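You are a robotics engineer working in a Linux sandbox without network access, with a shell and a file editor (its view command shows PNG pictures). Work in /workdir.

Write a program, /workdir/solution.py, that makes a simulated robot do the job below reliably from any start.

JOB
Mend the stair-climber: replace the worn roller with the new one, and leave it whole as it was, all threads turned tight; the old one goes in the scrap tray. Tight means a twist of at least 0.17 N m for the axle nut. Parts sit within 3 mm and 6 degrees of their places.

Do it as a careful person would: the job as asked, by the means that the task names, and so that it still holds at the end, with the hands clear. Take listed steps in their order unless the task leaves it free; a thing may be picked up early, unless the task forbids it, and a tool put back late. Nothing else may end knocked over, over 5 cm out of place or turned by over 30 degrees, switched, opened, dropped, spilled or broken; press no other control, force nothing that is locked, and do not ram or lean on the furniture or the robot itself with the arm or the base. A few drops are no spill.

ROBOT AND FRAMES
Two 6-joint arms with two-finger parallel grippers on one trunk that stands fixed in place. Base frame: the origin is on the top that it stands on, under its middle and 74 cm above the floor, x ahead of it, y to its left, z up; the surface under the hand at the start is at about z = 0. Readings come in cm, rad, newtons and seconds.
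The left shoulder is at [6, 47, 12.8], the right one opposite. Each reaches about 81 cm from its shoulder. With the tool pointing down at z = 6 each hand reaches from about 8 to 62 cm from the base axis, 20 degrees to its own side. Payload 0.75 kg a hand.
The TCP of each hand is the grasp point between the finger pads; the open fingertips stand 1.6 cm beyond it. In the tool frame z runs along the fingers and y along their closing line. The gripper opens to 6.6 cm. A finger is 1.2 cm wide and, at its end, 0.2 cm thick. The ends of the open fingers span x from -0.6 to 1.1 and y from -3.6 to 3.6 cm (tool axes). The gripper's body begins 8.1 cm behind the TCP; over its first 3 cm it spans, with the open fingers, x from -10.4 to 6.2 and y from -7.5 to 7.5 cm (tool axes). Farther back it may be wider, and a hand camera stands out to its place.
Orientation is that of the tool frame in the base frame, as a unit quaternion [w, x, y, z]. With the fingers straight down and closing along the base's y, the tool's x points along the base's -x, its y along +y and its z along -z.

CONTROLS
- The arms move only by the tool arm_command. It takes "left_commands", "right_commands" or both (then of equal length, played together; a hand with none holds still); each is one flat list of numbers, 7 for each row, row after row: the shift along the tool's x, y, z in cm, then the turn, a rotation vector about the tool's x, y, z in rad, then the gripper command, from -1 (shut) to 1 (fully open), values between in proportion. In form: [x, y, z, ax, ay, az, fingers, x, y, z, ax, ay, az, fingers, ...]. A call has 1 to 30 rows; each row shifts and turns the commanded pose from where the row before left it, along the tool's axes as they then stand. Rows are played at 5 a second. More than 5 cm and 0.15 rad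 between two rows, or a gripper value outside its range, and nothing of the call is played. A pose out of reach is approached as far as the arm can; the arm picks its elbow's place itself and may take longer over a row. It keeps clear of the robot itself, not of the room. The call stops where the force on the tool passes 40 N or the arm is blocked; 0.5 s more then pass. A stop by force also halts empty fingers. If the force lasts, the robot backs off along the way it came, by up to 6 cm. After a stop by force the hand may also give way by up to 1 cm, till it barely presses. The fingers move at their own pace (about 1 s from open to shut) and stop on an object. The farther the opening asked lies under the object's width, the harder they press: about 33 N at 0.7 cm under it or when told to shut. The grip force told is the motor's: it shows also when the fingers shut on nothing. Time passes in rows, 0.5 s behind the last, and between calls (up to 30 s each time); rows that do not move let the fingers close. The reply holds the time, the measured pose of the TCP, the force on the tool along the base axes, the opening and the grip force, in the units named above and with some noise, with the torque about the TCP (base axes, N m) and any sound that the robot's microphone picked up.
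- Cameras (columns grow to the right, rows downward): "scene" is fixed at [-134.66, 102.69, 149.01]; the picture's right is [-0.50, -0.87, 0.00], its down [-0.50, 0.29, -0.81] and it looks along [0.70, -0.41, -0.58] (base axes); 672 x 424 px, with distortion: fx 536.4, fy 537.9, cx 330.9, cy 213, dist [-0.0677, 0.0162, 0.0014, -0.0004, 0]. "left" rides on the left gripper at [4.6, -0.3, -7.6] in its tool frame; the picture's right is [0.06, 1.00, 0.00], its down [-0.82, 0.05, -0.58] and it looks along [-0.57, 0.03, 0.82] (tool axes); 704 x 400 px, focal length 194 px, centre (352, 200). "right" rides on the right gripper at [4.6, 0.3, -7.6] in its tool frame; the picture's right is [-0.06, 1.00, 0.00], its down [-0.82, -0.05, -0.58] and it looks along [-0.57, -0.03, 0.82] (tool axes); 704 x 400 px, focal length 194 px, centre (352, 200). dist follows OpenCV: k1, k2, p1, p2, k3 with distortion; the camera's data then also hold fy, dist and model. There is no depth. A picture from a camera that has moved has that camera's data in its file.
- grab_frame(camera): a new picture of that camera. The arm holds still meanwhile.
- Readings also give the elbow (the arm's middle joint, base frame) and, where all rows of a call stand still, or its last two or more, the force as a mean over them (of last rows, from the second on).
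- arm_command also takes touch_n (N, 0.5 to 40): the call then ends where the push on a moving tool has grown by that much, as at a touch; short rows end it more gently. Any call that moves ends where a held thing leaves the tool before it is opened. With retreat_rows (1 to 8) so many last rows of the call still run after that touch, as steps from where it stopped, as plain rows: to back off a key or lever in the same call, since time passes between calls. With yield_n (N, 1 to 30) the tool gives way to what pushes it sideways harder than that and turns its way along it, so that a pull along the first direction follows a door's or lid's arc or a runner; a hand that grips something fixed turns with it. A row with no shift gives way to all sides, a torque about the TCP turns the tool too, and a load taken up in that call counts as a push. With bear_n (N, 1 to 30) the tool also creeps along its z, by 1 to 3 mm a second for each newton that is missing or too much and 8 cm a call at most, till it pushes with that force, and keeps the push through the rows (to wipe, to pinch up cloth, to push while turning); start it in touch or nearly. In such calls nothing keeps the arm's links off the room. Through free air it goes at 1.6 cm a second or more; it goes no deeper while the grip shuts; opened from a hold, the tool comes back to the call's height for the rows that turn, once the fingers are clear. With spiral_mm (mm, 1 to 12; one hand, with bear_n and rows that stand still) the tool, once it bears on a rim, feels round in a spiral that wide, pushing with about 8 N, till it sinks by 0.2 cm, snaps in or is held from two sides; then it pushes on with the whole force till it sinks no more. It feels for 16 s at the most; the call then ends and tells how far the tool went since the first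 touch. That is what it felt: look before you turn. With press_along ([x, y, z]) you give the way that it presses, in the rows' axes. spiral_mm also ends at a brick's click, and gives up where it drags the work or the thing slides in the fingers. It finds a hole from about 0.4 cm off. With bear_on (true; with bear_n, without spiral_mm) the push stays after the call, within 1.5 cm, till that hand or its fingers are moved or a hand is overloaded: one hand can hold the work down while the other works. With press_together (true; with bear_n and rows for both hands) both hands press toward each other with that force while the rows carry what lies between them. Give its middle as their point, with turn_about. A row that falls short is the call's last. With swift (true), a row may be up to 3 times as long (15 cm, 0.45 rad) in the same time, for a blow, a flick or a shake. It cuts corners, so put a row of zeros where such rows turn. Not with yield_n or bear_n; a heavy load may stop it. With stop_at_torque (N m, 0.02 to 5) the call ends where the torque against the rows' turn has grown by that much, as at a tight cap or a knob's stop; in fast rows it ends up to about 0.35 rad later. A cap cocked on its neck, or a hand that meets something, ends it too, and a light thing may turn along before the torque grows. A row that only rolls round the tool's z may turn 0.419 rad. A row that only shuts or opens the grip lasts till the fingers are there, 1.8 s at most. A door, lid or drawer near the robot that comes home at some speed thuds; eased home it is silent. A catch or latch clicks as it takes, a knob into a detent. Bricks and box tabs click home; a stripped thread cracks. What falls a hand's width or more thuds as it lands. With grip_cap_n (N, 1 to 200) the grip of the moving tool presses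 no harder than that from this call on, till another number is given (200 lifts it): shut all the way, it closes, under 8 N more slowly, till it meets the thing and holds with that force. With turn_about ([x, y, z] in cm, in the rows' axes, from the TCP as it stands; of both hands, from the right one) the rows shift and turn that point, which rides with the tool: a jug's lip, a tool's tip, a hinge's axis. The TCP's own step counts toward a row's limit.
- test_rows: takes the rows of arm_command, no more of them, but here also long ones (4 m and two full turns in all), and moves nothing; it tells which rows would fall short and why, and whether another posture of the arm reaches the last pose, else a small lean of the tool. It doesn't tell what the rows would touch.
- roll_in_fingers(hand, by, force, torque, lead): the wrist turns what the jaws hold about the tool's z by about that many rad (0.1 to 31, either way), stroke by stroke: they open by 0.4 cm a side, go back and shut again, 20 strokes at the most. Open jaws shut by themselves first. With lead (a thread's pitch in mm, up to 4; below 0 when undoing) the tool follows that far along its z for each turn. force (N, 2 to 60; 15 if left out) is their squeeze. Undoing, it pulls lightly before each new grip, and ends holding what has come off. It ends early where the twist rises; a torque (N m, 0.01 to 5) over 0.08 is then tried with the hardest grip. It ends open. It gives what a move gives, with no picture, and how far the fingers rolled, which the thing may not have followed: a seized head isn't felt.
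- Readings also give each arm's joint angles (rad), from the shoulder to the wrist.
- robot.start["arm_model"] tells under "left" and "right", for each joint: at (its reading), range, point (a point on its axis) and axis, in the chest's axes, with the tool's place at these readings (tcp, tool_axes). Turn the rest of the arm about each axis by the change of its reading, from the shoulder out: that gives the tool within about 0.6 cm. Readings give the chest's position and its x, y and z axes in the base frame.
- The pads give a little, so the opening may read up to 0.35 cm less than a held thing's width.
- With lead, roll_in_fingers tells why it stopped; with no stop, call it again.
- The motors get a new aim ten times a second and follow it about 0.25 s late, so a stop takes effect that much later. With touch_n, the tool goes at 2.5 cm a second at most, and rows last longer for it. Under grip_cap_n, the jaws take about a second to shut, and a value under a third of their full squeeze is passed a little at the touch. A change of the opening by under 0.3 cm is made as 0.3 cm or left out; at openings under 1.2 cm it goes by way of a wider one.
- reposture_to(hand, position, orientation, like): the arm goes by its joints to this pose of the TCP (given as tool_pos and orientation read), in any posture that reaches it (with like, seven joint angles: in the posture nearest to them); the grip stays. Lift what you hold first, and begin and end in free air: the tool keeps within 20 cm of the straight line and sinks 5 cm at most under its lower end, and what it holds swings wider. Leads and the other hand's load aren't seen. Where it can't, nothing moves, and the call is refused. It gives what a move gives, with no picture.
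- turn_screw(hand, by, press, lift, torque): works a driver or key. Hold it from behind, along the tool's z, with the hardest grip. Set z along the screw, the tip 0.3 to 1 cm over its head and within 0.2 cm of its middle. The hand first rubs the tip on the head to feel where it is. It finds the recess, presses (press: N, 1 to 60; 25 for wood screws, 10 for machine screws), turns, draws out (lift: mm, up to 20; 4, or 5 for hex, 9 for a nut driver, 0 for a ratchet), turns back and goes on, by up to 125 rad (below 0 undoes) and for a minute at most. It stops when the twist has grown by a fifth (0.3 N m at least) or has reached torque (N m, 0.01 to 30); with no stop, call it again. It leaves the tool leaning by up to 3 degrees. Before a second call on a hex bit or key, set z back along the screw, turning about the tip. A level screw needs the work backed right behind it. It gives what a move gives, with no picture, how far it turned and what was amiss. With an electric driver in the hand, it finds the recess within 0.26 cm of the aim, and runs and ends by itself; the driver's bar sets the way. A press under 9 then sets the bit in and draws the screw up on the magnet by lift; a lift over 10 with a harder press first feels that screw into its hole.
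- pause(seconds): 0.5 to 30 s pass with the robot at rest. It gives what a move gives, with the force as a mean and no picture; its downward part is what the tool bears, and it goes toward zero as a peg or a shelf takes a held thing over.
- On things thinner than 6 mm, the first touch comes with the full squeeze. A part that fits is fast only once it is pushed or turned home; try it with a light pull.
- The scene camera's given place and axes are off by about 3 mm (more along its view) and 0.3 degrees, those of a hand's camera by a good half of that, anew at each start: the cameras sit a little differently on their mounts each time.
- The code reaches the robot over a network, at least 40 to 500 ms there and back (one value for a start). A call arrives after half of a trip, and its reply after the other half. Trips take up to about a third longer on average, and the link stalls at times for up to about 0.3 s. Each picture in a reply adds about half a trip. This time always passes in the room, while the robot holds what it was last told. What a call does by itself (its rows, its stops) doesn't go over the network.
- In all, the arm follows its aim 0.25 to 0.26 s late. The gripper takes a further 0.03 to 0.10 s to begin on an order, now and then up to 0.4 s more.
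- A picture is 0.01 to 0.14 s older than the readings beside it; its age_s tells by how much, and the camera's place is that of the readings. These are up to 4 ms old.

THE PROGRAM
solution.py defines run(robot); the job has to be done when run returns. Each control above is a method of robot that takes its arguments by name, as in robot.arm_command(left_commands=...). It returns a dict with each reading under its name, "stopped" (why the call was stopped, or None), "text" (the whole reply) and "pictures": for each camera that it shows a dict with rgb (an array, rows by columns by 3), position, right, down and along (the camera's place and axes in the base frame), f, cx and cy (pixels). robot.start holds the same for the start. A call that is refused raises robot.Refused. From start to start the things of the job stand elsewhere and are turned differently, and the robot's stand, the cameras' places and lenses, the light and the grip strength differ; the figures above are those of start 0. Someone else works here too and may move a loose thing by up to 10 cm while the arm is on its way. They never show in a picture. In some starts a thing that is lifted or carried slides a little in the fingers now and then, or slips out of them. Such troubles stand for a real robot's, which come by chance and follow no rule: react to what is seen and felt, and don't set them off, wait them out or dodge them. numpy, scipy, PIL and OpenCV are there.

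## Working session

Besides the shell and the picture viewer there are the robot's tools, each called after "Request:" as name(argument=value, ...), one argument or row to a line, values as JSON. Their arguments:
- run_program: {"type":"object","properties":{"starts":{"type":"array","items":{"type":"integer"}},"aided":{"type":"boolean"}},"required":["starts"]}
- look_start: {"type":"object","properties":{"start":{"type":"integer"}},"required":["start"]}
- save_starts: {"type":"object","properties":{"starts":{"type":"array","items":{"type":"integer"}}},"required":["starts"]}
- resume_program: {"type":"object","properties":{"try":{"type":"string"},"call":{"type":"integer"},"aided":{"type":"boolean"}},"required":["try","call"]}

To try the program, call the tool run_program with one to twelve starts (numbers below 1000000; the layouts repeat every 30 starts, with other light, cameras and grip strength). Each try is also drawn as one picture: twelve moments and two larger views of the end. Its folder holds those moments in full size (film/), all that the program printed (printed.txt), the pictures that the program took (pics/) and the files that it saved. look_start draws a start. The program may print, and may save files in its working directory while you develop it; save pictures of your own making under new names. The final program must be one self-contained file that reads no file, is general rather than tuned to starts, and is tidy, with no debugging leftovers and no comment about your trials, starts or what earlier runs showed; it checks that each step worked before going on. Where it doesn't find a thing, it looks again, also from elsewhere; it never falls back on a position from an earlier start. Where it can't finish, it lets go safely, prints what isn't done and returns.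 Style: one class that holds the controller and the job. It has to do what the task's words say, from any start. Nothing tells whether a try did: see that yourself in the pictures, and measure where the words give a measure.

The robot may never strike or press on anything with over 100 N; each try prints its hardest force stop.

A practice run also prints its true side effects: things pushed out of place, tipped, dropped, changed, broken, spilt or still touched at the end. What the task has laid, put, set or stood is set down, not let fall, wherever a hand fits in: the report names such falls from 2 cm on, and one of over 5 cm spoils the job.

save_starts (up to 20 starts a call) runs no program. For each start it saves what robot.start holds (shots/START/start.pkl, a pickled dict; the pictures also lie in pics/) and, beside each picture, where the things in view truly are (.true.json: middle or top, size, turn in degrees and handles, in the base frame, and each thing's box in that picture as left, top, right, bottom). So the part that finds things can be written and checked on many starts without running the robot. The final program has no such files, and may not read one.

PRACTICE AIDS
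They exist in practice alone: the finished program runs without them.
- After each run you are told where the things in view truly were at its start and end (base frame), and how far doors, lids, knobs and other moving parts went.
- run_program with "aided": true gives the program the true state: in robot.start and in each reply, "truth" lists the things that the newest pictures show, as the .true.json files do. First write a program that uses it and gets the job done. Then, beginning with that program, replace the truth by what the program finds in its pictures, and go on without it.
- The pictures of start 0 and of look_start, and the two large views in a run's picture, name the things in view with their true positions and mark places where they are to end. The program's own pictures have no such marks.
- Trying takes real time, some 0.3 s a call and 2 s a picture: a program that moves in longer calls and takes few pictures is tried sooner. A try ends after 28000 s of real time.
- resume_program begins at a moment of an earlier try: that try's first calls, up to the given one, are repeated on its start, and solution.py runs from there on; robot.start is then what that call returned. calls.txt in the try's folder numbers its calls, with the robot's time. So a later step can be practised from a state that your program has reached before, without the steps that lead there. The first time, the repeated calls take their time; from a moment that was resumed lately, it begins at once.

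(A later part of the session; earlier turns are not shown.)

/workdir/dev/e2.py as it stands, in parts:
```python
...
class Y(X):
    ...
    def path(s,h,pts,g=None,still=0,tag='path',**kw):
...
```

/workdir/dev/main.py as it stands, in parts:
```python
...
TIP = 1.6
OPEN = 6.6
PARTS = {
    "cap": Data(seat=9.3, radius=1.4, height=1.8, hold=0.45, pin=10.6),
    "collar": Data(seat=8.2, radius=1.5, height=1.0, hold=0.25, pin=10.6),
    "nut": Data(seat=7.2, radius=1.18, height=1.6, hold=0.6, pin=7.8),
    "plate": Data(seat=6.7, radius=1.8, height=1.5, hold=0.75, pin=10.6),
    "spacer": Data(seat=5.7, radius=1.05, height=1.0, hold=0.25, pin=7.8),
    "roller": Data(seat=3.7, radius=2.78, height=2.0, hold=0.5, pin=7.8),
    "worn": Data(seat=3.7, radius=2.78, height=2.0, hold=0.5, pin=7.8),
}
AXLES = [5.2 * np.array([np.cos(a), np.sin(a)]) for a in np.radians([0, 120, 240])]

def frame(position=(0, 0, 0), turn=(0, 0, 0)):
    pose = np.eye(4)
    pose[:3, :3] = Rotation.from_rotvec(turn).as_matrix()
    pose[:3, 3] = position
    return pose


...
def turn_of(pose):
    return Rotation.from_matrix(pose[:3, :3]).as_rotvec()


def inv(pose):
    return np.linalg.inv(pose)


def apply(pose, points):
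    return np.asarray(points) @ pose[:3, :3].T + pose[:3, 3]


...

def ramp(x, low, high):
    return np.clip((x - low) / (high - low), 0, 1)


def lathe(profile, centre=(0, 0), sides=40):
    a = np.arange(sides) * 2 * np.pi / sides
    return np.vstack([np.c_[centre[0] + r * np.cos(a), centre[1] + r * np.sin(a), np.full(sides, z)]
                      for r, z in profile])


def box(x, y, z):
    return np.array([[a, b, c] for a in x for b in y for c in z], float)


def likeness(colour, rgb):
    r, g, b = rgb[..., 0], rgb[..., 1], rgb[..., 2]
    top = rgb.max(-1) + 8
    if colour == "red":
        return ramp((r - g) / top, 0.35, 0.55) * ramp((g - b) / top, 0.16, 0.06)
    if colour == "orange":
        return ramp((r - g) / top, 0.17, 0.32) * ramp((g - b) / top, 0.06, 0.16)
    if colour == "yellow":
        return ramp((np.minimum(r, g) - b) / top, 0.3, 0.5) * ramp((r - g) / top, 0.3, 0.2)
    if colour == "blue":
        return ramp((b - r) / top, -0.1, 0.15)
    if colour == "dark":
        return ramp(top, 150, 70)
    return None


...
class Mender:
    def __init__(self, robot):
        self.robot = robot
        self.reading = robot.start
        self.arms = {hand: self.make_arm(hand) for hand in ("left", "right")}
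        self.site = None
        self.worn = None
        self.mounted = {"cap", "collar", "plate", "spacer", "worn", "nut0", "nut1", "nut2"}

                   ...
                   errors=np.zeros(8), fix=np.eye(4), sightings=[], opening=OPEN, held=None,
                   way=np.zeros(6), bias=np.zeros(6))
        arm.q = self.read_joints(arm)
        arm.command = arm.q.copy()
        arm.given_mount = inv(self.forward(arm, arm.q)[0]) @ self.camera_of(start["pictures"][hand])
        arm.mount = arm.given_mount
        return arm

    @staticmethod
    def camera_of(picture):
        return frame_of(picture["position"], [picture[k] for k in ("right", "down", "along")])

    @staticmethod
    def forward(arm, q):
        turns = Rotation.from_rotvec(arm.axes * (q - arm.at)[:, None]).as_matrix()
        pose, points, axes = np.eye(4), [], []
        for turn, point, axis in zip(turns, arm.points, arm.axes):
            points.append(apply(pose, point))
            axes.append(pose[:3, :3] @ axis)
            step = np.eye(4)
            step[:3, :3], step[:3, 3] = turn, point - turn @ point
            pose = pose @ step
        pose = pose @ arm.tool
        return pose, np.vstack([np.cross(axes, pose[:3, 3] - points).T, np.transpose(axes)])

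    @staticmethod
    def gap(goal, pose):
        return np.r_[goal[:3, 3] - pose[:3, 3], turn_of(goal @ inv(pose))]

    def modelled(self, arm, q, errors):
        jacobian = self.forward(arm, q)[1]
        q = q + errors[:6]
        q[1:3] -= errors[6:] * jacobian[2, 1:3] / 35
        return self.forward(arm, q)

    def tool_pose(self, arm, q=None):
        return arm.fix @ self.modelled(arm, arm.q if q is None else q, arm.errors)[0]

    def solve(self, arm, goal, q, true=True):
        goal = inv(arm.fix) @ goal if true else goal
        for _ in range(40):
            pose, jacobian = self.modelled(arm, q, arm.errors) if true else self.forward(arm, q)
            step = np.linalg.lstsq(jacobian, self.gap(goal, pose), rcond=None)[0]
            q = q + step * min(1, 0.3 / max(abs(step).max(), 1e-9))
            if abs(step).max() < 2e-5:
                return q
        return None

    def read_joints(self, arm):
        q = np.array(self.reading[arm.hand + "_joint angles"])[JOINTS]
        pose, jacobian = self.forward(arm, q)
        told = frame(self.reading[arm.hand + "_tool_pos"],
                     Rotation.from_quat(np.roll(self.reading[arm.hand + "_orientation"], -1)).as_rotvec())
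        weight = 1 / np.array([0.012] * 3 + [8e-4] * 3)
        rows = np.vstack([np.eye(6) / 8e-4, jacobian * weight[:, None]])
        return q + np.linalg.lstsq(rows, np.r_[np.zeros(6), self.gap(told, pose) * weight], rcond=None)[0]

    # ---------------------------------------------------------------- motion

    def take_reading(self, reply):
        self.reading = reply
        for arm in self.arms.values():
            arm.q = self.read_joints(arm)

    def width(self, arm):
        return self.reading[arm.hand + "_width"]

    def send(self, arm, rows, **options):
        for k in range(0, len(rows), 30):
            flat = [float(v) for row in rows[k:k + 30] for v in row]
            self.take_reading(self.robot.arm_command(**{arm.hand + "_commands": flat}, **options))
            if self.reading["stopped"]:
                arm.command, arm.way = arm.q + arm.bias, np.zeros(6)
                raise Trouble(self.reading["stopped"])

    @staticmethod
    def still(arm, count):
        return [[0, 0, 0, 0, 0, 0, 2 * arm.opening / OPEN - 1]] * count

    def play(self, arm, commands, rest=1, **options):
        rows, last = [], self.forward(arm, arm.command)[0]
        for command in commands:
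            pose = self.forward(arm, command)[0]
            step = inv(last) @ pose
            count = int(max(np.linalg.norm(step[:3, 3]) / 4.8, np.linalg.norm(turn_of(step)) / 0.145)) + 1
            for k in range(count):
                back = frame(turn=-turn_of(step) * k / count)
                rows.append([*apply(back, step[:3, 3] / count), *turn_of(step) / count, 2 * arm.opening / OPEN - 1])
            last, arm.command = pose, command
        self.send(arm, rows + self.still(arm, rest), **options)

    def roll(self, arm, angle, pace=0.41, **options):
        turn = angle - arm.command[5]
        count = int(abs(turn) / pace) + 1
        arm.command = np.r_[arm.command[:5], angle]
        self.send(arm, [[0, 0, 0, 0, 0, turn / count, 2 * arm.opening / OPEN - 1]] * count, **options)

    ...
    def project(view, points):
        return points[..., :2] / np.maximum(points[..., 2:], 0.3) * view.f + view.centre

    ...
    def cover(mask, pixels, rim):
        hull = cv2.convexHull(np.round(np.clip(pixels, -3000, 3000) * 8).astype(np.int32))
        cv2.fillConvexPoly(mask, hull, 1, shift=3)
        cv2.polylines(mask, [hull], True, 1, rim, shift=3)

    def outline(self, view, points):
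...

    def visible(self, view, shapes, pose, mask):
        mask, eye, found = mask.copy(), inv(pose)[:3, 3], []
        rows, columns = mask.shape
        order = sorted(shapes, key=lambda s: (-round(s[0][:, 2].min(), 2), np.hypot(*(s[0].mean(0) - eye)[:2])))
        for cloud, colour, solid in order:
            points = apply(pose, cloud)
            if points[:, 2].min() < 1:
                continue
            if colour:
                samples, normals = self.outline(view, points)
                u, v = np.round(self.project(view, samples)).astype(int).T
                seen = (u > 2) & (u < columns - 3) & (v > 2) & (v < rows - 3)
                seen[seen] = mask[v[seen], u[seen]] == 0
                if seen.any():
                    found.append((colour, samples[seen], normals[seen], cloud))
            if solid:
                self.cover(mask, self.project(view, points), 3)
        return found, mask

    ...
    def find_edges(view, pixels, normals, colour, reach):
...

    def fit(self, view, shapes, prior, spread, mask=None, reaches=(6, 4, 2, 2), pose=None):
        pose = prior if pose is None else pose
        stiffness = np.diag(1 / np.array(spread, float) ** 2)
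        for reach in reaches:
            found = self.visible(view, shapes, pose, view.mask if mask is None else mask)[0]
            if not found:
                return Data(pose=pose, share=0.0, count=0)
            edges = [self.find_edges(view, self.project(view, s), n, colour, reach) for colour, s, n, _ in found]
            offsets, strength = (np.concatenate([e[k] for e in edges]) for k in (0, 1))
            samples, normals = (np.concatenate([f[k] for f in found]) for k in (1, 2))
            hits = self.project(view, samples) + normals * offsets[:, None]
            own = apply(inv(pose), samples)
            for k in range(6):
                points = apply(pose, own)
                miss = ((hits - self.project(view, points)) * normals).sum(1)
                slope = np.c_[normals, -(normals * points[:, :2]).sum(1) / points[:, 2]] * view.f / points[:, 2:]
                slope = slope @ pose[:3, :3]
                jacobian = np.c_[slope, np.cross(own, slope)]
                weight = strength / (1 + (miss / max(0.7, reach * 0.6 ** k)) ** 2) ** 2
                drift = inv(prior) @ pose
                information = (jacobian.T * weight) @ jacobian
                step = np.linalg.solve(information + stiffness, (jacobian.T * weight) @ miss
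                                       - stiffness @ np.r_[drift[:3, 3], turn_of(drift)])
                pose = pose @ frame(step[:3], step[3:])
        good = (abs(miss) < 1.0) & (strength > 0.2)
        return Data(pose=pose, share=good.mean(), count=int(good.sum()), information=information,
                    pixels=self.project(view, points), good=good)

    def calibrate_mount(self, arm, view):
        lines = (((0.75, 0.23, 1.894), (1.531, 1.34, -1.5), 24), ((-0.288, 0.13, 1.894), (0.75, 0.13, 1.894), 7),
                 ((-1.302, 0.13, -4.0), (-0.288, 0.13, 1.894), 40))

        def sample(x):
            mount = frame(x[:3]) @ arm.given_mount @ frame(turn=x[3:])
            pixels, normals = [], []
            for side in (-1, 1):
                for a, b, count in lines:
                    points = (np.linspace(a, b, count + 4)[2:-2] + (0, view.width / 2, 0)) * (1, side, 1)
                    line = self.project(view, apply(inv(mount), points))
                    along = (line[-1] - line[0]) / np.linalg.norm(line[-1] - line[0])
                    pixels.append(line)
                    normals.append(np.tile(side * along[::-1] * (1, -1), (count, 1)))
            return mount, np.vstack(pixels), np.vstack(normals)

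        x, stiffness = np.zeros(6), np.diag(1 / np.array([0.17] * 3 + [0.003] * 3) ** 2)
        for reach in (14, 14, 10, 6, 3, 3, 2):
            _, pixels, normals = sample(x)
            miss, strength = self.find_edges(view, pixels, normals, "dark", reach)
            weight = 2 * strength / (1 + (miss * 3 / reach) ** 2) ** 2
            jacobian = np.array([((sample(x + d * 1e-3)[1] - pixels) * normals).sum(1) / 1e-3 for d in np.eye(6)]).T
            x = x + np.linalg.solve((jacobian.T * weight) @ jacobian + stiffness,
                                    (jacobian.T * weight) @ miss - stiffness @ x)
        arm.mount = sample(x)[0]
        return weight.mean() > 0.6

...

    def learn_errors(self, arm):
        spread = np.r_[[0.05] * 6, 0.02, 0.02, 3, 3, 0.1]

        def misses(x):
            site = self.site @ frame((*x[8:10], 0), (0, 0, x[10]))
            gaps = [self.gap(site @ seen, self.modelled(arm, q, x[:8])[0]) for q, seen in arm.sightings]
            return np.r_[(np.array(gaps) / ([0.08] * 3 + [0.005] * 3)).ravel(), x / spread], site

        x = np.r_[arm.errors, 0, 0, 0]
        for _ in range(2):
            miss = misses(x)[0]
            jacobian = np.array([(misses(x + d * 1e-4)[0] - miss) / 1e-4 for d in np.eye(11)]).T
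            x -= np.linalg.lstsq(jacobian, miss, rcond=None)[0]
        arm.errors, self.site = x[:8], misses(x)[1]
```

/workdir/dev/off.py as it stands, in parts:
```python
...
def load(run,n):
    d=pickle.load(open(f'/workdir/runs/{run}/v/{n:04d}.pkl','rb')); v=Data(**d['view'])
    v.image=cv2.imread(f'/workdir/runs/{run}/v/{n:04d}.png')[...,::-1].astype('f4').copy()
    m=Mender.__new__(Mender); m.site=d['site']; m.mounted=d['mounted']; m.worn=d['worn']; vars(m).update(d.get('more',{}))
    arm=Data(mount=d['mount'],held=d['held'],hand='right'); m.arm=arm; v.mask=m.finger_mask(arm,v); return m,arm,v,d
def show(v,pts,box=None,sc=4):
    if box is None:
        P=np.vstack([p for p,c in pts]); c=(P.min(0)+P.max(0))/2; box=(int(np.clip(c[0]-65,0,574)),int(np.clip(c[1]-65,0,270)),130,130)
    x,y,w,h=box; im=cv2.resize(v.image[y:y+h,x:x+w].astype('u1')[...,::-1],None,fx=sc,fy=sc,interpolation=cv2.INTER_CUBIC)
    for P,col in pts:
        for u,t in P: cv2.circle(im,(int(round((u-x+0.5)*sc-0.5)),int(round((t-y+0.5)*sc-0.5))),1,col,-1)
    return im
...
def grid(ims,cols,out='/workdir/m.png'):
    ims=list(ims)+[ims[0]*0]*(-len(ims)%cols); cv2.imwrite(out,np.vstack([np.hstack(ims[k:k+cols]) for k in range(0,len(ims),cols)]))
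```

View /workdir/start0/pics/000_scene.png

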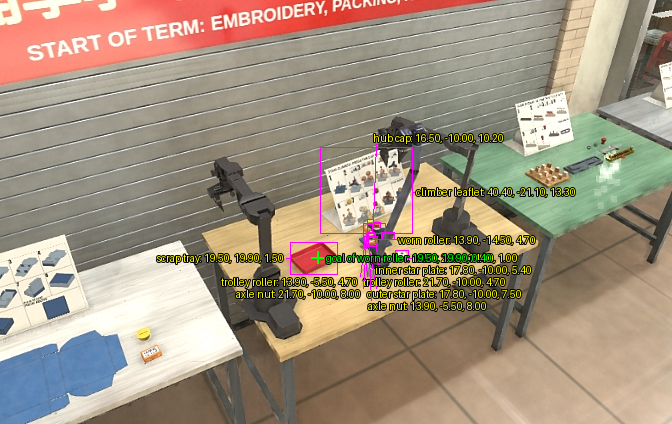

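```bash
cd /workdir && ls runs runs/012_start0 | head -60 && sed -n 1,75p runs/012_start0/log.txt | cut -c1-220
```

```text
runs:
003_start0
004_start0
005_start1
005_start15
005_start16
005_start3
006_start1
006_start16
007_start0
008_start0
008_start1
008_start16
009_start0
009_start16
010_start0
010_start1
010_start16
011_start0
012_start0

runs/012_start0:
calls.txt
film
film.png
log.txt
pics
printed.txt
solution.py
state_cal.pkl
state_collar.pkl
state_nut0.pkl
state_nut1.pkl
state_nut2.pkl
state_plate.pkl
state_spacer.pkl
state_worn.pkl
v
[3] True [ 0.18  0.02 -0.18]
[5] True [-0.11  0.19 -0.15  0.11 -1.59  0.4   0.03 -0.02] [ 0.    0.01 -0.  ] [16.99 -9.96]
[7] True [-0.03  0.4  -0.08 -0.02 -1.56  0.47 -0.04 -0.22] [ 0.04 -0.03 -0.09] [17.01 -9.9 ]
[9] True [-0.08  0.55 -0.38  0.06 -1.58 -0.    0.   -0.15] [-0.05  0.12  0.06] [17.07 -9.81]
[11] True [ 0.26  0.5  -0.12  0.04 -1.7   1.94 -0.19 -0.06] [ 0.06  0.06 -0.02] [16.81 -9.89]
[11] STATE cal real 17 clock 19.4
[14] True
[14] cap hover tip [-0.09 -0.17 11.67] ax [-0.16 -0.53] lag [-1  6 -4 12 -2 -5] F [0.9, -1.0, 2.9] Tz 0.02 w 4.29 0.0
[18] down tip [0.   0.04 9.79] ax [ 0.04 -0.01] lag [-2  7  2  9 -2 -2] F [-0.1, 0.4, 4.6] Tz -0.01 w 4.29 0.1
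[19] True
[19] True
[19] settled tip [-0.05 -0.01  9.75] ax [-0.04 -0.04] lag [ 0  8 -2  7 -1  0] F [-0.1, 0.4, 4.6] Tz -0.01 w 4.29 0.1
[20] shut tip [0.02 0.04 9.68] ax [0.19 0.07] lag [-1  7 -3 11  4 -2] F [-0.3, -0.8, 9.3] Tz 0.0 w 2.64 33.6
[22] pull 4 tip [0.01 0.04 9.68] ax [0.19 0.07] lag [-1 -6 -9 11  5 -2] F [-0.9, -2.1, -4.5] Tz -0.01 w 2.64 32.9
[23] pull 8 tip [0.02 0.05 9.68] ax [0.16 0.02] lag [ -1 -19 -13  10   4   0] F [-0.7, -7.4, -14.5] Tz -0.02 w 2.64 33.5
[24]   ! arm_command {} None ['heard: pop']
[24] pull 12 tip [-0.02  0.08  9.98] ax [ 0.27 -0.02] lag [ -3 -29 -12  13  -5  -3] F [-0.8, -2.8, -5.6] Tz -0.04 w 2.64 33.2
[25] pull 16 tip [ 0.    0.08 10.17] ax [0.27 0.02] lag [ -3 -40 -13  12 -10  -1] F [-1.2, -6.3, -10.6] Tz -0.01 w 2.64 33.1
[26] pull 20 tip [ 0.04  0.55 11.32] ax [0.78 2.05] lag [ -4 -31  -9  10  -5  -3] F [0.0, 1.8, -4.6] Tz 0.02 w 2.64 34.1
[27] lifted tip [ 0.09  0.57 11.72] ax [0.89 1.99] lag [ -4 -26 -16  13  13  -3] F [0.6, 1.4, -7.1] Tz -0.02 w 2.64 33.1
[28] [([16.6, -9.5, 12.2], -90.0, 2)]
[33] over table tip [  9.85 -14.17   0.86] ax [ 0.1  -0.24] lag [ 3 15 -4  6  4  0] F [-1.3, -0.7, 2.2] Tz 0.01 w 2.64 33.1
[34] lower -0.34 tip [  9.77 -14.17   0.52] ax [-0.18 -0.67] lag [ 1 12 -3  8  5 -4] F [-1.5, -1.6, 1.8] Tz -0.01 w 2.64 33.3
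[35] lower -0.15 tip [  9.74 -14.23   0.37] ax [-0.37 -0.94] lag [ 1 18 -2  9  4 -4] F [-2.7, -3.6, 6.0] Tz -0.03 w 2.64 33.0
[36] lower -0.02 tip [  9.73 -14.24   0.36] ax [-0.4  -0.99] lag [ 0 22 -2  9  4 -4] F [-4.6, -5.5, 11.2] Tz -0.01 w 2.64 32.7
[38] let go tip [  9.77 -14.27   0.36] ax [-0.25 -1.14] lag [-1 -5 -6  9  2 -7] F [1.9, 1.2, -1.4] Tz -0.06 w 4.26 0.0
[41] [([26.3, -24.1, 0.9], -104.0, 0)]
[45] True
[45] collar hover tip [ 0.08  0.04 10.25] ax [ 0.19 -0.15] lag [ 2  8 -1  7  2  0] F [0.8, 1.5, 3.3] Tz -0.03 w 4.56 0.0
[49] down tip [-0.04 -0.03  8.4 ] ax [-0.15  0.12] lag [-3  6 -1 11  0 -3] F [0.5, 2.7, 4.6] Tz -0.01 w 4.56 0.0
[50] True
[53] True
[53] settled tip [-0.   -0.02  8.24] ax [0.44 0.08] lag [ 1  5  0 14  1 -8] F [-1.3, -3.8, 0.4] Tz -0.05 w 4.56 0.2
[54] shut tip [-0.02 -0.02  8.23] ax [0.49 0.03] lag [ 0  4  0 15  0 -6] F [0.7, 0.0, 5.9] Tz -0.03 w 2.79 32.3
[56] lifted tip [-0.08 -0.14 11.71] ax [ 0.38 -0.64] lag [ -1 -30  -9  16   3  -9] F [0.3, 0.7, -6.8] Tz 0.08 w 2.79 32.6
[57] [([16.4, -10.1, 12.2], -90.0, 1)]
[62] over table tip [  9.84 -20.08   0.68] ax [-0.18 -0.25] lag [-1 11  2  0 -1  1] F [-0.9, 0.0, 3.4] Tz -0.04 w 2.79 32.9
[63] lower -0.34 tip [  9.87 -20.13   0.34] ax [-0.4  -0.63] lag [-1 11  3  3  4  1] F [-0.1, 0.8, 5.0] Tz -0.06 w 2.79 33.0
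[64] lower -0.29 tip [  9.79 -20.26   0.05] ax [-0.77 -0.9 ] lag [ 1 15  1  3  7  1] F [-3.3, -1.4, 7.0] Tz -0.06 w 2.79 32.2
[65] lower -0.02 tip [  9.79 -20.27   0.03] ax [-0.89 -0.95] lag [ 2 23  2  2  6  5] F [-4.7, -3.3, 9.4] Tz 0.03 w 2.79 33.0
[67] let go tip [  9.82 -20.2    0.04] ax [-0.75 -0.91] lag [ 1 -6 -5  5  9  3] F [-0.8, -0.1, -0.2] Tz 0.05 w 4.5 0.1
[70] [([26.4, -30.0, 0.5], -105.0, 0)]
[71] STATE collar real 108 clock 89.4
[74] True
[74] nut2 hover tip [-2.68 -4.72  9.51] ax [ 0.74 -0.7 ] lag [-2  9 -4 10  2 -7] F [0.1, -0.6, 5.0] Tz -0.03 w 3.9 0.0
[78] down tip [-2.6  -4.54  7.83] ax [-0.14  0.13] lag [ 0 13 -4  9  6 -1] F [-0.3, 0.6, 4.5] Tz 0.06 w 3.9 0.0
[79] True
[82] True
[82] settled tip [-2.54 -4.45  7.52] ax [0.14 0.17] lag [-2  5 -4 15  7 -7] F [-0.4, -3.1, 2.2] Tz -0.02 w 3.9 0.1
[97] [(-0.11, 20), (-0.17, 21), (-0.15, 15), (-0.16, 20), (-0.13, 11), (-0.1, 10), (-0.1, 11), (-0.06, 9), (-0.11, 18), (-0.04, 14), (0.0, 8), (0.0, 12)]
[98] turned 0 7.40 tip [-2.51 -4.41  7.44] ax [0.12 0.22] lag [ -1   3  -4  15  10 -20] F [-0.5, -0.7, 4.7] Tz -0.03 w 2.37 33.0
[100] raise 0.3491238612645713
[103] turned 1 7.87 tip [-2.52 -4.47  7.9 ] ax [0.21 0.81] lag [  0 -20  -6  14   7 -18] F [1.5, 4.6, 0.0] Tz -0.03 w 2.37 32.6
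[107] turned 2 7.96 tip [-2.52 -4.46  7.97] ax [0.19 0.92] lag [  0 -18  -6  13   6 -14] F [1.0, 1.9, -0.8] Tz -0.01 w 2.34 32.9
[111] turned 3 8.04 tip [-2.53 -4.42  8.04] ax [0.33 1.09] lag [ -1 -16  -6  15   8 -17] F [0.9, 3.6, 0.9] Tz -0.01 w 2.37 33.1
[115] turned 4 8.12 tip [-2.51 -4.45  8.15] ax [0.34 1.14] lag [  0 -13  -6  15   5 -15] F [2.0, 5.0, 0.1] Tz -0.05 w 2.34 32.7
[119] turned 5 8.14 tip [-2.6  -4.44  8.13] ax [0.35 1.18] lag [ -3 -12  -7  15   7 -19] F [0.0, 1.6, -1.1] Tz -0.05 w 2.34 32.6
[123] turned 6 8.18 tip [-2.52 -4.39  8.21] ax [0.5  1.38] lag [ -2 -11  -6  16   8 -21] F [0.8, 1.0, -0.1] Tz -0.03 w 2.37 32.6
[127] turned 7 8.23 tip [-2.51 -4.46  8.23] ax [0.39 1.22] lag [ -1 -10  -6  15   5 -19] F [1.2, 4.1, 3.6] Tz -0.04 w 2.34 32.4
[131] turned 8 8.23 tip [-2.57 -4.38  8.27] ax [0.47 1.52] lag [ -3  -8  -7  15   9 -19] F [0.9, -0.4, 0.7] Tz 0.0 w 2.37 32.6
[132] pull 0.09 [3.4, 9.7, -4.1]
[133] [([21.7, -10.0, 8.2], -89.0, 1), ([13.8, -5.6, 8.1], -89.0, 1), ([13.9, -14.6, 8.6], -94.0, 1)]
[138] turned 9 8.35 tip [-2.49 -4.6   8.32] ax [0.57 1.29] lag [ -1  -9  -6  10   3 -17] F [2.4, 5.6, 1.1] Tz -0.02 w 2.37 32.5
[139] pull 0.44 [3.2, 9.7, -1.3]
[140] [([21.8, -9.9, 8.0], -89.0, 0), ([13.9, -5.6, 8.0], -89.0, 0), ([14.0, -14.5, 9.0], 106.0, 3)]
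[141] lifted tip [-2.51 -4.77 11.78] ax [1.12 1.77] lag [ -5 -21 -19  18  10 -11] F [0.4, 1.6, -6.5] Tz 0.0 w 2.37 32.9
[142] [([21.8, -9.9, 8.0], -89.0, 0), ([13.9, -5.6, 8.0], -89.0, 0), ([13.9, -14.8, 12.0], 106.0, 2)]
[147] over table tip [  4.24 -14.11   0.95] ax [-0.63 -0.24] lag [ 1 10  0  6 -3 -2] F [-2.1, -1.2, 3.2] Tz -0.03 w 2.37 32.9
[148] lower -0.28 tip [  4.35 -14.1    0.67] ax [-0.6  -0.31] lag [ 3 12  0  8  7  0] F [-2.7, -3.7, 5.9] Tz -0.03 w 2.37 33.0
[149] lower -0.01 tip [  4.35 -14.09   0.66] ax [-0.61 -0.33] lag [ 3 21  0  8  6  0] F [-2.3, -2.1, 12.6] Tz 0.02 w 2.37 33.2
[151] let go tip [  4.53 -14.11   0.67] ax [-0.41 -0.19] lag [ 4 -8 -3 10  8 -3] F [2.7, 3.4, -0.6] Tz 0.01 w 3.87 0.0
[154] [([21.8, -9.9, 8.0], -89.0, 0), ([13.9, -5.6, 8.0], -89.0, 0), ([21.0, -24.1, 0.8], 58.0, 0)]
[155] STATE nut2 real 402 clock 214.1
[158] True
[158] nut0 hover tip [ 5.07 -0.07  9.57] ax [-0.8  -0.04] lag [ 2  8  0  9 -1 -3] F [0.5, 0.3, 5.7] Tz 0.0 w 3.87 0.0
```

```bash
cd /workdir && ls runs/012_start0/v | grep png | tr '\n' ' ' && grep -n "lifted\|STATE\| shut tip" runs/012_start0/log.txt | cut -c1-120 && python3 - <<'E'
import cv2,numpy as np
ims=[]
for n in (28,57,142,423,446,470):
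    import os
    f=f'/workdir/runs/012_start0/v/{n:04d}.png'
    if not os.path.exists(f): print('no',n); continue
    im=cv2.imread(f); ims.append(cv2.resize(im[100:300,232:472],None,fx=2,fy=2,interpolation=cv2.INTER_CUBIC))
while len(ims)%3: ims.append(ims[0]*0)
cv2.imwrite('/workdir/m.png',np.vstack([np.hstack(ims[k:k+3]) for k in range(0,len(ims),3)]))
E
```

```text
0003.png 0005.png 0007.png 0009.png 0011.png 0014.png 0019.png 0021.png 0028.png 0033.png 0039.png 0041.png 0045.png 0050.png 0055.png 0057.png 0062.png 0068.png 0070.png 0074.png 0079.png 0133.png 0140.png 0142.png 0147.png 0152.png 0154.png 0158.png 0162.png 0215.png 0222.png 0229.png 0236.png 0243.png 0250.png 0257.png 0264.png 0268.png 0273.png 0280.png 0282.png 0286.png 0289.png 0339.png 0346.png 0353.png 0360.png 0367.png 0374.png 0381.png 0388.png 0392.png 0398.png 0405.png 0407.png 0411.png 0415.png 0421.png 0423.png 0427.png 0433.png 0435.png 0439.png 0443.png 0446.png 0448.png 0453.png 0457.png 0459.png 0463.png 0467.png 0470.png 0472.png 0474.png 0479.png 0481.png 0484.png 0486.png 0488.png 0490.png 0492.png 6:[11] STATE cal real 17 clock 19.4
13:[20] shut tip [0.02 0.04 9.68] ax [0.19 0.07] lag [-1  7 -3 11  4 -2] F [-0.3, -0.8, 9.3] Tz 0.0 w 2.64 33.6
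20:[27] lifted tip [ 0.09  0.57 11.72] ax [0.89 1.99] lag [ -4 -26 -16  13  13  -3] F [0.6, 1.4, -7.1] Tz -0.02 w 2.64 3
34:[54] shut tip [-0.02 -0.02  8.23] ax [0.49 0.03] lag [ 0  4  0 15  0 -6] F [0.7, 0.0, 5.9] Tz -0.03 w 2.79 32.3
35:[56] lifted tip [-0.08 -0.14 11.71] ax [ 0.38 -0.64] lag [ -1 -30  -9  16   3  -9] F [0.3, 0.7, -6.8] Tz 0.08 w 2.79 
43:[71] STATE collar real 108 clock 89.4
66:[141] lifted tip [-2.51 -4.77 11.78] ax [1.12 1.77] lag [ -5 -21 -19  18  10 -11] F [0.4, 1.6, -6.5] Tz 0.0 w 2.37 32
73:[155] STATE nut2 real 402 clock 214.1
114:[267] lifted tip [ 5.64 -0.64 11.69] ax [2.12 1.69] lag [  0 -23 -17  10  10  -2] F [0.3, 1.3, -5.6] Tz -0.01 w 3.39
123:[283] STATE nut0 real 824 clock 405.3
163:[391] lifted tip [-3.01  3.93 11.55] ax [ 1.96 -0.69] lag [ -3 -29 -17  17  11 -16] F [-0.1, 0.4, -6.3] Tz 0.0 w 3.3
172:[408] STATE nut1 real 1363 clock 593.0
179:[420] shut tip [0.09 0.02 7.33] ax [-0.14  0.17] lag [ -1   6  -3  16   1 -10] F [-0.5, -3.8, 2.2] Tz -0.01 w 3.18 3
180:[422] lifted tip [-0.   -0.11 12.55] ax [-0.41 -0.52] lag [ -2 -29 -11  14   5  -8] F [0.9, 1.9, -6.6] Tz 0.04 w 3.1
188:[436] STATE plate real 1426 clock 628.0
195:[445] shut tip [-2.65 -4.38  6.1 ] ax [-1.19 -0.14] lag [ -3   6  -6  14   1 -12] F [-1.5, -5.0, -0.1] Tz 0.01 w 1.9
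196:[447] lifted tip [-2.68 -4.48 11.76] ax [-1.27 -0.5 ] lag [ -4 -21 -16  14   9 -13] F [0.8, 1.1, -6.2] Tz 0.03 w 1.9
202:[460] STATE spacer real 1458 clock 656.8
209:[469] shut tip [-2.61 -4.54  4.29] ax [-0.2 -0.2] lag [ -2   8  -1  18  -2 -20] F [-0.4, -1.8, 5.7] Tz 0.0 w 5.4 32.
210:[471] lifted tip [-2.74 -4.63 11.31] ax [-0.67 -0.92] lag [ -2 -25 -15  13   9 -12] F [0.8, 0.4, -7.2] Tz 0.0 w 5.4 
217:[482] STATE worn real 1492 clock 686.4
```

```bash
cd /workdir && python3 - <<'E'
import cv2,numpy as np
ims=[]
for n in (28,57,142,423,448,472):
    im=cv2.imread(f'/workdir/runs/012_start0/v/{n:04d}.png'); ims.append(cv2.resize(im[90:310,222:482],None,fx=2,fy=2,interpolation=cv2.INTER_CUBIC))
cv2.imwrite('/workdir/m.png',np.vstack([np.hstack(ims[k:k+3]) for k in range(0,len(ims),3)]))
E
```

```text
(no output)
```

View /workdir/m.png

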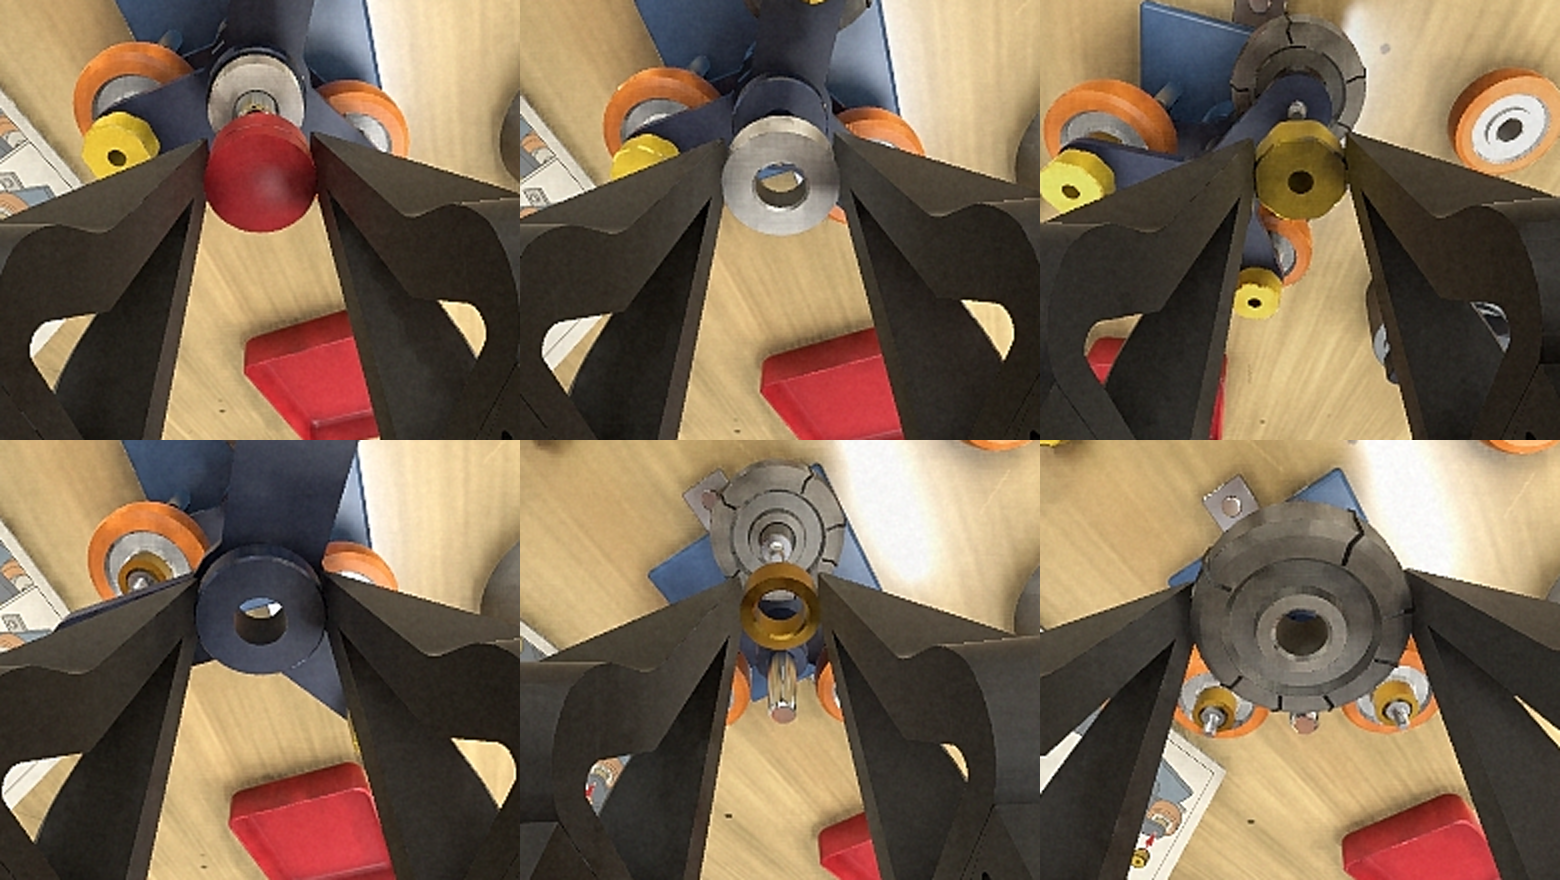

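```bash
cd /workdir && cp dev/main.py dev/main_v1.py && python3 - <<'E'
s=open('dev/main.py').read()
a=s.index('PARTS = {'); b=s.index('AXLES =')
s=s[:a]+'''PARTS = {
    "cap": Data(seat=9.3, radius=1.4, height=1.8, hold=0.45, pin=10.15, colour="red"),
    "collar": Data(seat=8.2, radius=1.48, height=1.0, hold=0.25, pin=10.15, colour="pale"),
    "nut": Data(seat=7.2, radius=1.18, height=1.6, hold=0.65, pin=7.8, colour="yellow"),
    "plate": Data(seat=6.7, radius=1.66, height=1.5, hold=0.75, pin=10.15, colour="blue"),
    "spacer": Data(seat=5.7, radius=1.05, height=1.0, hold=0.25, pin=7.8, colour="brass"),
    "roller": Data(seat=3.7, radius=2.78, height=2.0, hold=0.5, pin=7.8, colour="orange"),
    "worn": Data(seat=3.7, radius=2.78, height=2.0, hold=0.5, pin=7.8, colour="dark"),
}
'''+s[b:]
s=s.replace('''    if colour == "blue":
''','''    if colour == "brass":
        return ramp((r - b) / top, 0.45, 0.65) * ramp((r - g) / top, 0.42, 0.32)
    if colour == "pale":
        return ramp(np.ptp(rgb, axis=-1) / top, 0.28, 0.1) * ramp(top, 50, 90)
    if colour == "blue":
''')
s=s.replace('''def ramp(x''','''def kind_of(name):
    return name.rstrip("012")


def placed(pose, shapes):
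    return [(apply(pose, cloud), colour, solid) for cloud, colour, solid in shapes]


def ramp(x''')
s=s.replace("        self.site = None\n","        self.site = None\n        self.star = np.eye(4)\n")
a=s.index('    def visible('); b=s.index('    @staticmethod\n    def find_edges')
s=s[:a]+'''    def hide(self, view, shapes, pose):
        for cloud, _, solid in shapes:
            if solid:
                self.cover(view.mask, self.project(view, apply(pose, cloud)), 5)

    def visible(self, view, shapes, pose):
        mask, eye, found = view.mask.copy(), inv(pose)[:3, 3], []
        rows, columns = mask.shape
        depth = [(-round(cloud[:, 2].min(), 2), np.hypot(*(cloud.mean(0) - eye)[:2])) for cloud, _, _ in shapes]
        for k in sorted(range(len(shapes)), key=depth.__getitem__):
            cloud, colour, solid = shapes[k]
            points = apply(pose, cloud)
            if points[:, 2].min() < 1:
                continue
            if colour:
                samples, normals = self.outline(view, points)
                u, v = np.round(self.project(view, samples)).astype(int).T
                seen = (u > 2) & (u < columns - 3) & (v > 2) & (v < rows - 3)
                seen[seen] = mask[v[seen], u[seen]] == 0
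                if seen.any():
                    found.append((colour, samples[seen], normals[seen], np.full(seen.sum(), k)))
            if solid:
                self.cover(mask, self.project(view, points), 3)
        return found

'''+s[b:]
a=s.index('    def fit('); b=s.index('    def calibrate_mount')
s=s[:a]+'''    def fit(self, view, shapes, prior, spread, reaches=(6, 4, 2, 2), riders=()):
        pose, shift = prior, np.eye(4)
        stiffness = np.diag(1 / np.array([*spread, 0.04, 0.04, 0.012]) ** 2)
        for reach in reaches:
            found = self.visible(view, shapes + placed(shift, riders), pose)
            if not found:
                return Data(pose=pose, shift=shift, share=0.0, count=0)
            edges = [self.find_edges(view, self.project(view, s), n, colour, reach) for colour, s, n, _ in found]
            offsets, strength = (np.concatenate([e[k] for e in edges]) for k in (0, 1))
            samples, normals, owner = (np.concatenate([f[k] for f in found]) for k in (1, 2, 3))
            hits = self.project(view, samples) + normals * offsets[:, None]
            own, rides = apply(inv(pose), samples), owner >= len(shapes)
            for k in range(6):
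                points = apply(pose, own)
                miss = ((hits - self.project(view, points)) * normals).sum(1)
                slope = np.c_[normals, -(normals * points[:, :2]).sum(1) / points[:, 2]] * view.f / points[:, 2:]
                slope = slope @ pose[:3, :3]
                jacobian = np.c_[slope, np.cross(own, slope)]
                jacobian = np.c_[jacobian, jacobian[:, [0, 1, 5]] * rides[:, None]]
                weight = strength / (1 + (miss / max(0.7, reach * 0.6 ** k)) ** 2) ** 2
                drift = inv(prior) @ pose
                drift = np.r_[drift[:3, 3], turn_of(drift), shift[:2, 3], turn_of(shift)[2]]
                information = (jacobian.T * weight) @ jacobian + stiffness
                step = np.linalg.solve(information, (jacobian.T * weight) @ miss - stiffness @ drift)
                nudge = frame((*step[6:8], 0), (0, 0, step[8]))
                pose, shift, own[rides] = pose @ frame(step[:3], step[3:6]), nudge @ shift, apply(nudge, own[rides])
        good = (abs(miss) < 1.0) & (strength > 0.2)
        return Data(pose=pose, shift=shift, share=good.mean(), count=int(good.sum()), information=information,
                    pixels=self.project(view, points), good=good)

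'''+s[b:]
a=s.index('    @staticmethod\n    def shapes'); b=s.index('    def learn_errors')
s=s[:a]+'''    @staticmethod
    def shapes(kind):
        part = PARTS[kind]
        if kind in ("roller", "worn"):
            tyre = lathe([(2.59, 0), (2.78, 0.47), (2.78, 1.53), (2.59, 2.0)])
            bore = (lathe([(0.63, 2.0)]), "any", False)
            if kind == "worn":
                return [(tyre, "any", True), bore]
            return [(tyre, "orange", True), (lathe([(1.93, 1.9)]), "-orange", False), bore]
        if kind == "nut":
            return [(lathe([(1.18, 0.3), (1.18, 1.55), (1.13, 1.6)]), "yellow", True),
                    (lathe([(0.31, 1.6)], sides=20), "-yellow", False)]
        if kind == "cap":
            return [(lathe([(1.4, 0), (1.4, 1.43), (1.03, 1.7), (0.3, 1.8)]), "red", True)]
        if kind in ("collar", "spacer"):
            return [(lathe([(part.radius, 0), (part.radius, 1.0)]), part.colour, True),
                    (lathe([(0.68, 1.0)]), "any", False)]
        return [(lathe([(1.95, 0.02), (1.95, 0.5)]), None, True), (lathe([(1.66, 0.5), (1.66, 1.5)]), "any", True),
                (lathe([(0.68, 1.5)]), "any", False),
                *((np.vstack([lathe([(1.31, 0), (1.31, 0.5)], centre) for centre in (axle, (0, 0))]), "blue", True)
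                  for axle in AXLES)]

    def seat(self, name):
        kind = kind_of(name)
        if kind in ("cap", "collar"):
            return frame((0, 0, PARTS[kind].seat))
        centre = (0, 0) if kind == "plate" else AXLES[self.worn if kind == name else int(name[-1])]
        return self.star @ frame((*centre, PARTS[kind].seat))

    def climber(self):
        stand = [(box((-5.43, 5.43), (-5.43, 5.43), (0, 0.68)), "blue", True)]
        star = [(lathe([(1.2, 3.6), (1.2, 6.7)]), "any", True)]
        if "cap" not in self.mounted:
            foot = 9.21 if "collar" in self.mounted else 8.21 if "plate" in self.mounted else 6.71
            stand.append((lathe([(0.58, foot), (0.58, 10.0), (0.43, 10.15)]), "any", True))
        names = sorted(self.mounted)
        for k, axle in enumerate(AXLES):
            star.append((np.vstack([lathe([(1.3, 3.0), (1.3, 3.55)], c) for c in (axle, (0, 0))]), "any", True))
            if k != self.worn:
                names += [f"roller{k}", f"spacer{k}"]
            elif not self.mounted & {"worn", "roller"}:
                star += [(lathe([(0.93, 3.6), (0.93, 3.7)], axle), "-blue", True),
                         (lathe([(0.6, 3.71), (0.6, 6.6)], axle), "any", True)]
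            elif "spacer" not in self.mounted:
                star.append((lathe([(0.6, 5.71), (0.6, 6.6)], axle), "any", True))
            if f"nut{k}" not in self.mounted:
                foot = 7.21 if "plate" in self.mounted else 6.71
                star.append((lathe([(0.3, foot), (0.3, 7.72), (0.22, 7.8)], axle), "any", True))
        star = placed(self.star, star)
        for name in names:
            shapes = placed(self.seat(name), self.shapes(kind_of(name)))
            if kind_of(name) in ("plate", "collar", "spacer"):
                shapes = [(cloud, None, solid) for cloud, _, solid in shapes]
            (stand if name == "cap" else star).extend(shapes)
        return stand, star

    # ------------------------------------------------------------ calibration

    def sight(self, arm, view, reaches=(6, 4, 2, 2), learn=True, pose=None):
        stand, star = self.climber()
        fit = self.fit(view, stand, inv(view.camera) @ self.site if pose is None else pose,
                       [1, 1, 1, 0.1, 0.1, 0.1], reaches, star)
        self.last_fit = fit
        if fit.share < 0.4 or fit.count < 80:
            return False
        if learn:
            arm.sightings.append((view.q, inv(arm.mount @ fit.pose)))
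            self.learn_errors(arm)
        view.camera, self.star = self.site @ inv(fit.pose), fit.shift @ self.star
        arm.fix = view.camera @ inv(arm.mount) @ inv(self.modelled(arm, view.q, arm.errors)[0])
        return True

    def look_in_hand(self, arm, view):
        shapes = self.shapes(kind_of(arm.held.name))
        fit = self.fit(view, shapes, inv(arm.mount) @ arm.held.pose, [0.3, 0.3, 0.1, 0.02, 0.02, 0.05])
        self.last_held = fit
        arm.held.pose = arm.mount @ fit.pose
        self.hide(view, shapes, fit.pose)
        return fit.share > 0.5

'''+s[b:]
open('dev/main.py','w').write(s)
s=open('dev/off.py').read()
s=s.replace("m.worn=d['worn'];","m.worn=d['worn']; m.star=np.eye(4);")
open('dev/off.py','w').write(s)
E
cat > dev/t4.py <<'E'
import sys; sys.path.insert(0,'/workdir/dev')
from off import *
ims=[]
for n,held in ((14,None),(45,None),(57,'collar'),(74,None),(142,'nut2'),(158,None),(423,'plate'),(439,None),(448,'spacer'),(472,'worn'),(486,None),(490,None)):
    m,arm,v,d=load('012_start0',n); pts=[]
    if held:
        P=PARTS[kind_of(held)]; pose=frame((0,0,P.hold+TIP))@np.diag([-1.,1,-1,1])
        if held=='plate': pose=pose@frame(turn=(0,0,-np.radians(74)))
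        arm.held=Data(name=held,pose=pose); ok=m.look_in_hand(arm,v); f=m.last_held
        print('  held',held,ok,round(f.share,2),arm.held.pose[:3,3],np.degrees(arm.held.pose[:2,2]),np.sqrt(np.diag(np.linalg.inv(f.information)))[:3]*10)
        pts+=[(f.pixels[f.good],(0,255,255)),(f.pixels[~f.good],(0,0,255))]
    st,sr=m.climber(); f=m.fit(v,st,inv(v.camera)@m.site,[1,1,1,.1,.1,.1],riders=sr)
    C=np.linalg.inv(f.information); p=np.array([*AXLES[2],7.8]); J=np.c_[np.eye(3),np.cross(np.eye(3),p).T,np.eye(3)[:,:2],np.cross((0,0,1),p)]
    J2=np.c_[np.eye(3),np.cross(np.eye(3),(0,0,10.15)).T,np.zeros((3,3))]
    print(n,round(f.share,2),f.count,'shift',f.shift[:2,3]*10,round(np.degrees(turn_of(f.shift)[2]),2),'sd stud',np.sqrt(np.diag(J@C@J.T))*10,'shaft',np.sqrt(np.diag(J2@C@J2.T))*10,'tilt',np.degrees(np.sqrt(np.diag(C))[3:5]),np.degrees(turn_of(inv(inv(v.camera)@m.site)@f.pose)))
    pts+=[(f.pixels[f.good],(0,255,0)),(f.pixels[~f.good],(255,0,255))]
    ims.append(show(v,pts,box=(222,50,260,250),sc=1.5))
grid(ims,4)
E
python3 dev/t4.py
```

```text
14 0.9 386 shift [-0.07  0.01] 0.22 sd stud [0.08 0.09 0.2 ] shaft [0.12 0.16 0.23] tilt [0.13 0.09] [ 0.08 -0.07 -0.25]
45 0.88 364 shift [0.1  0.28] 0.07 sd stud [0.07 0.07 0.2 ] shaft [0.18 0.21 0.19] tilt [0.12 0.1 ] [ 0.32 -0.17 -0.01]
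  held collar True 0.71 [-0.13 -0.02  1.61] [ 0.41 -0.03] [0.32 0.19 0.53]
57 0.9 308 shift [0.26 0.23] 0.1 sd stud [0.09 0.09 0.26] shaft [0.33 0.32 0.26] tilt [0.17 0.16] [ 0.21 -0.21 -0.12]
74 0.88 238 shift [ 0.2  -0.05] 0.01 sd stud [0.12 0.13 0.27] shaft [0.23 0.3  0.28] tilt [0.18 0.16] [0.09 0.18 0.1 ]
  held nut2 True 0.92 [-0.03 -0.    2.25] [0.27 0.03] [0.33 0.23 0.56]
142 0.9 241 shift [0.22 0.02] 0.34 sd stud [0.23 0.23 0.52] shaft [0.46 0.56 0.28] tilt [0.38 0.28] [0.03 0.06 0.17]
158 0.87 321 shift [0.59 0.05] 0.74 sd stud [0.13 0.14 0.19] shaft [0.35 0.38 0.21] tilt [0.19 0.17] [-0.1  -0.52 -0.16]
  held plate True 0.83 [-0.05  0.    2.2 ] [0.72 0.  ] [0.14 0.09 0.17]
423 0.95 189 shift [-0.01 -0.08] 1.15 sd stud [0.28 0.37 0.65] shaft [0.67 0.85 0.46] tilt [0.55 0.38] [ 0.22  0.69 -1.21]
439 0.76 284 shift [ 0.29 -0.25] 0.72 sd stud [0.16 0.16 0.29] shaft [0.24 0.32 0.22] tilt [0.22 0.19] [0.02 0.52 1.06]
  held spacer True 0.93 [0.05 0.   1.88] [0.46 0.23] [0.33 0.19 0.59]
448 0.82 161 shift [-0.06 -0.17] 0.33 sd stud [0.24 0.3  0.49] shaft [0.41 0.57 0.6 ] tilt [0.4  0.29] [ 0.16  0.78 -1.04]
  held worn True 0.88 [-0.12  0.    2.21] [0.2  0.28] [0.18 0.15 0.22]
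472 0.83 103 shift [-0.04  0.01] 0.1 sd stud [0.72 0.64 0.55] shaft [0.52 0.62 0.48] tilt [0.38 0.37] [-0.9   0.05 -1.  ]
486 0.87 426 shift [-0.13 -0.38] 0.72 sd stud [0.21 0.25 0.38] shaft [0.32 0.4  0.29] tilt [0.26 0.2 ] [ 0.06  0.4  -0.07]
490 0.87 388 shift [ 0.03 -0.73] 0.59 sd stud [0.18 0.29 0.37] shaft [0.28 0.38 0.28] tilt [0.25 0.18] [0.33 0.06 0.02]
```

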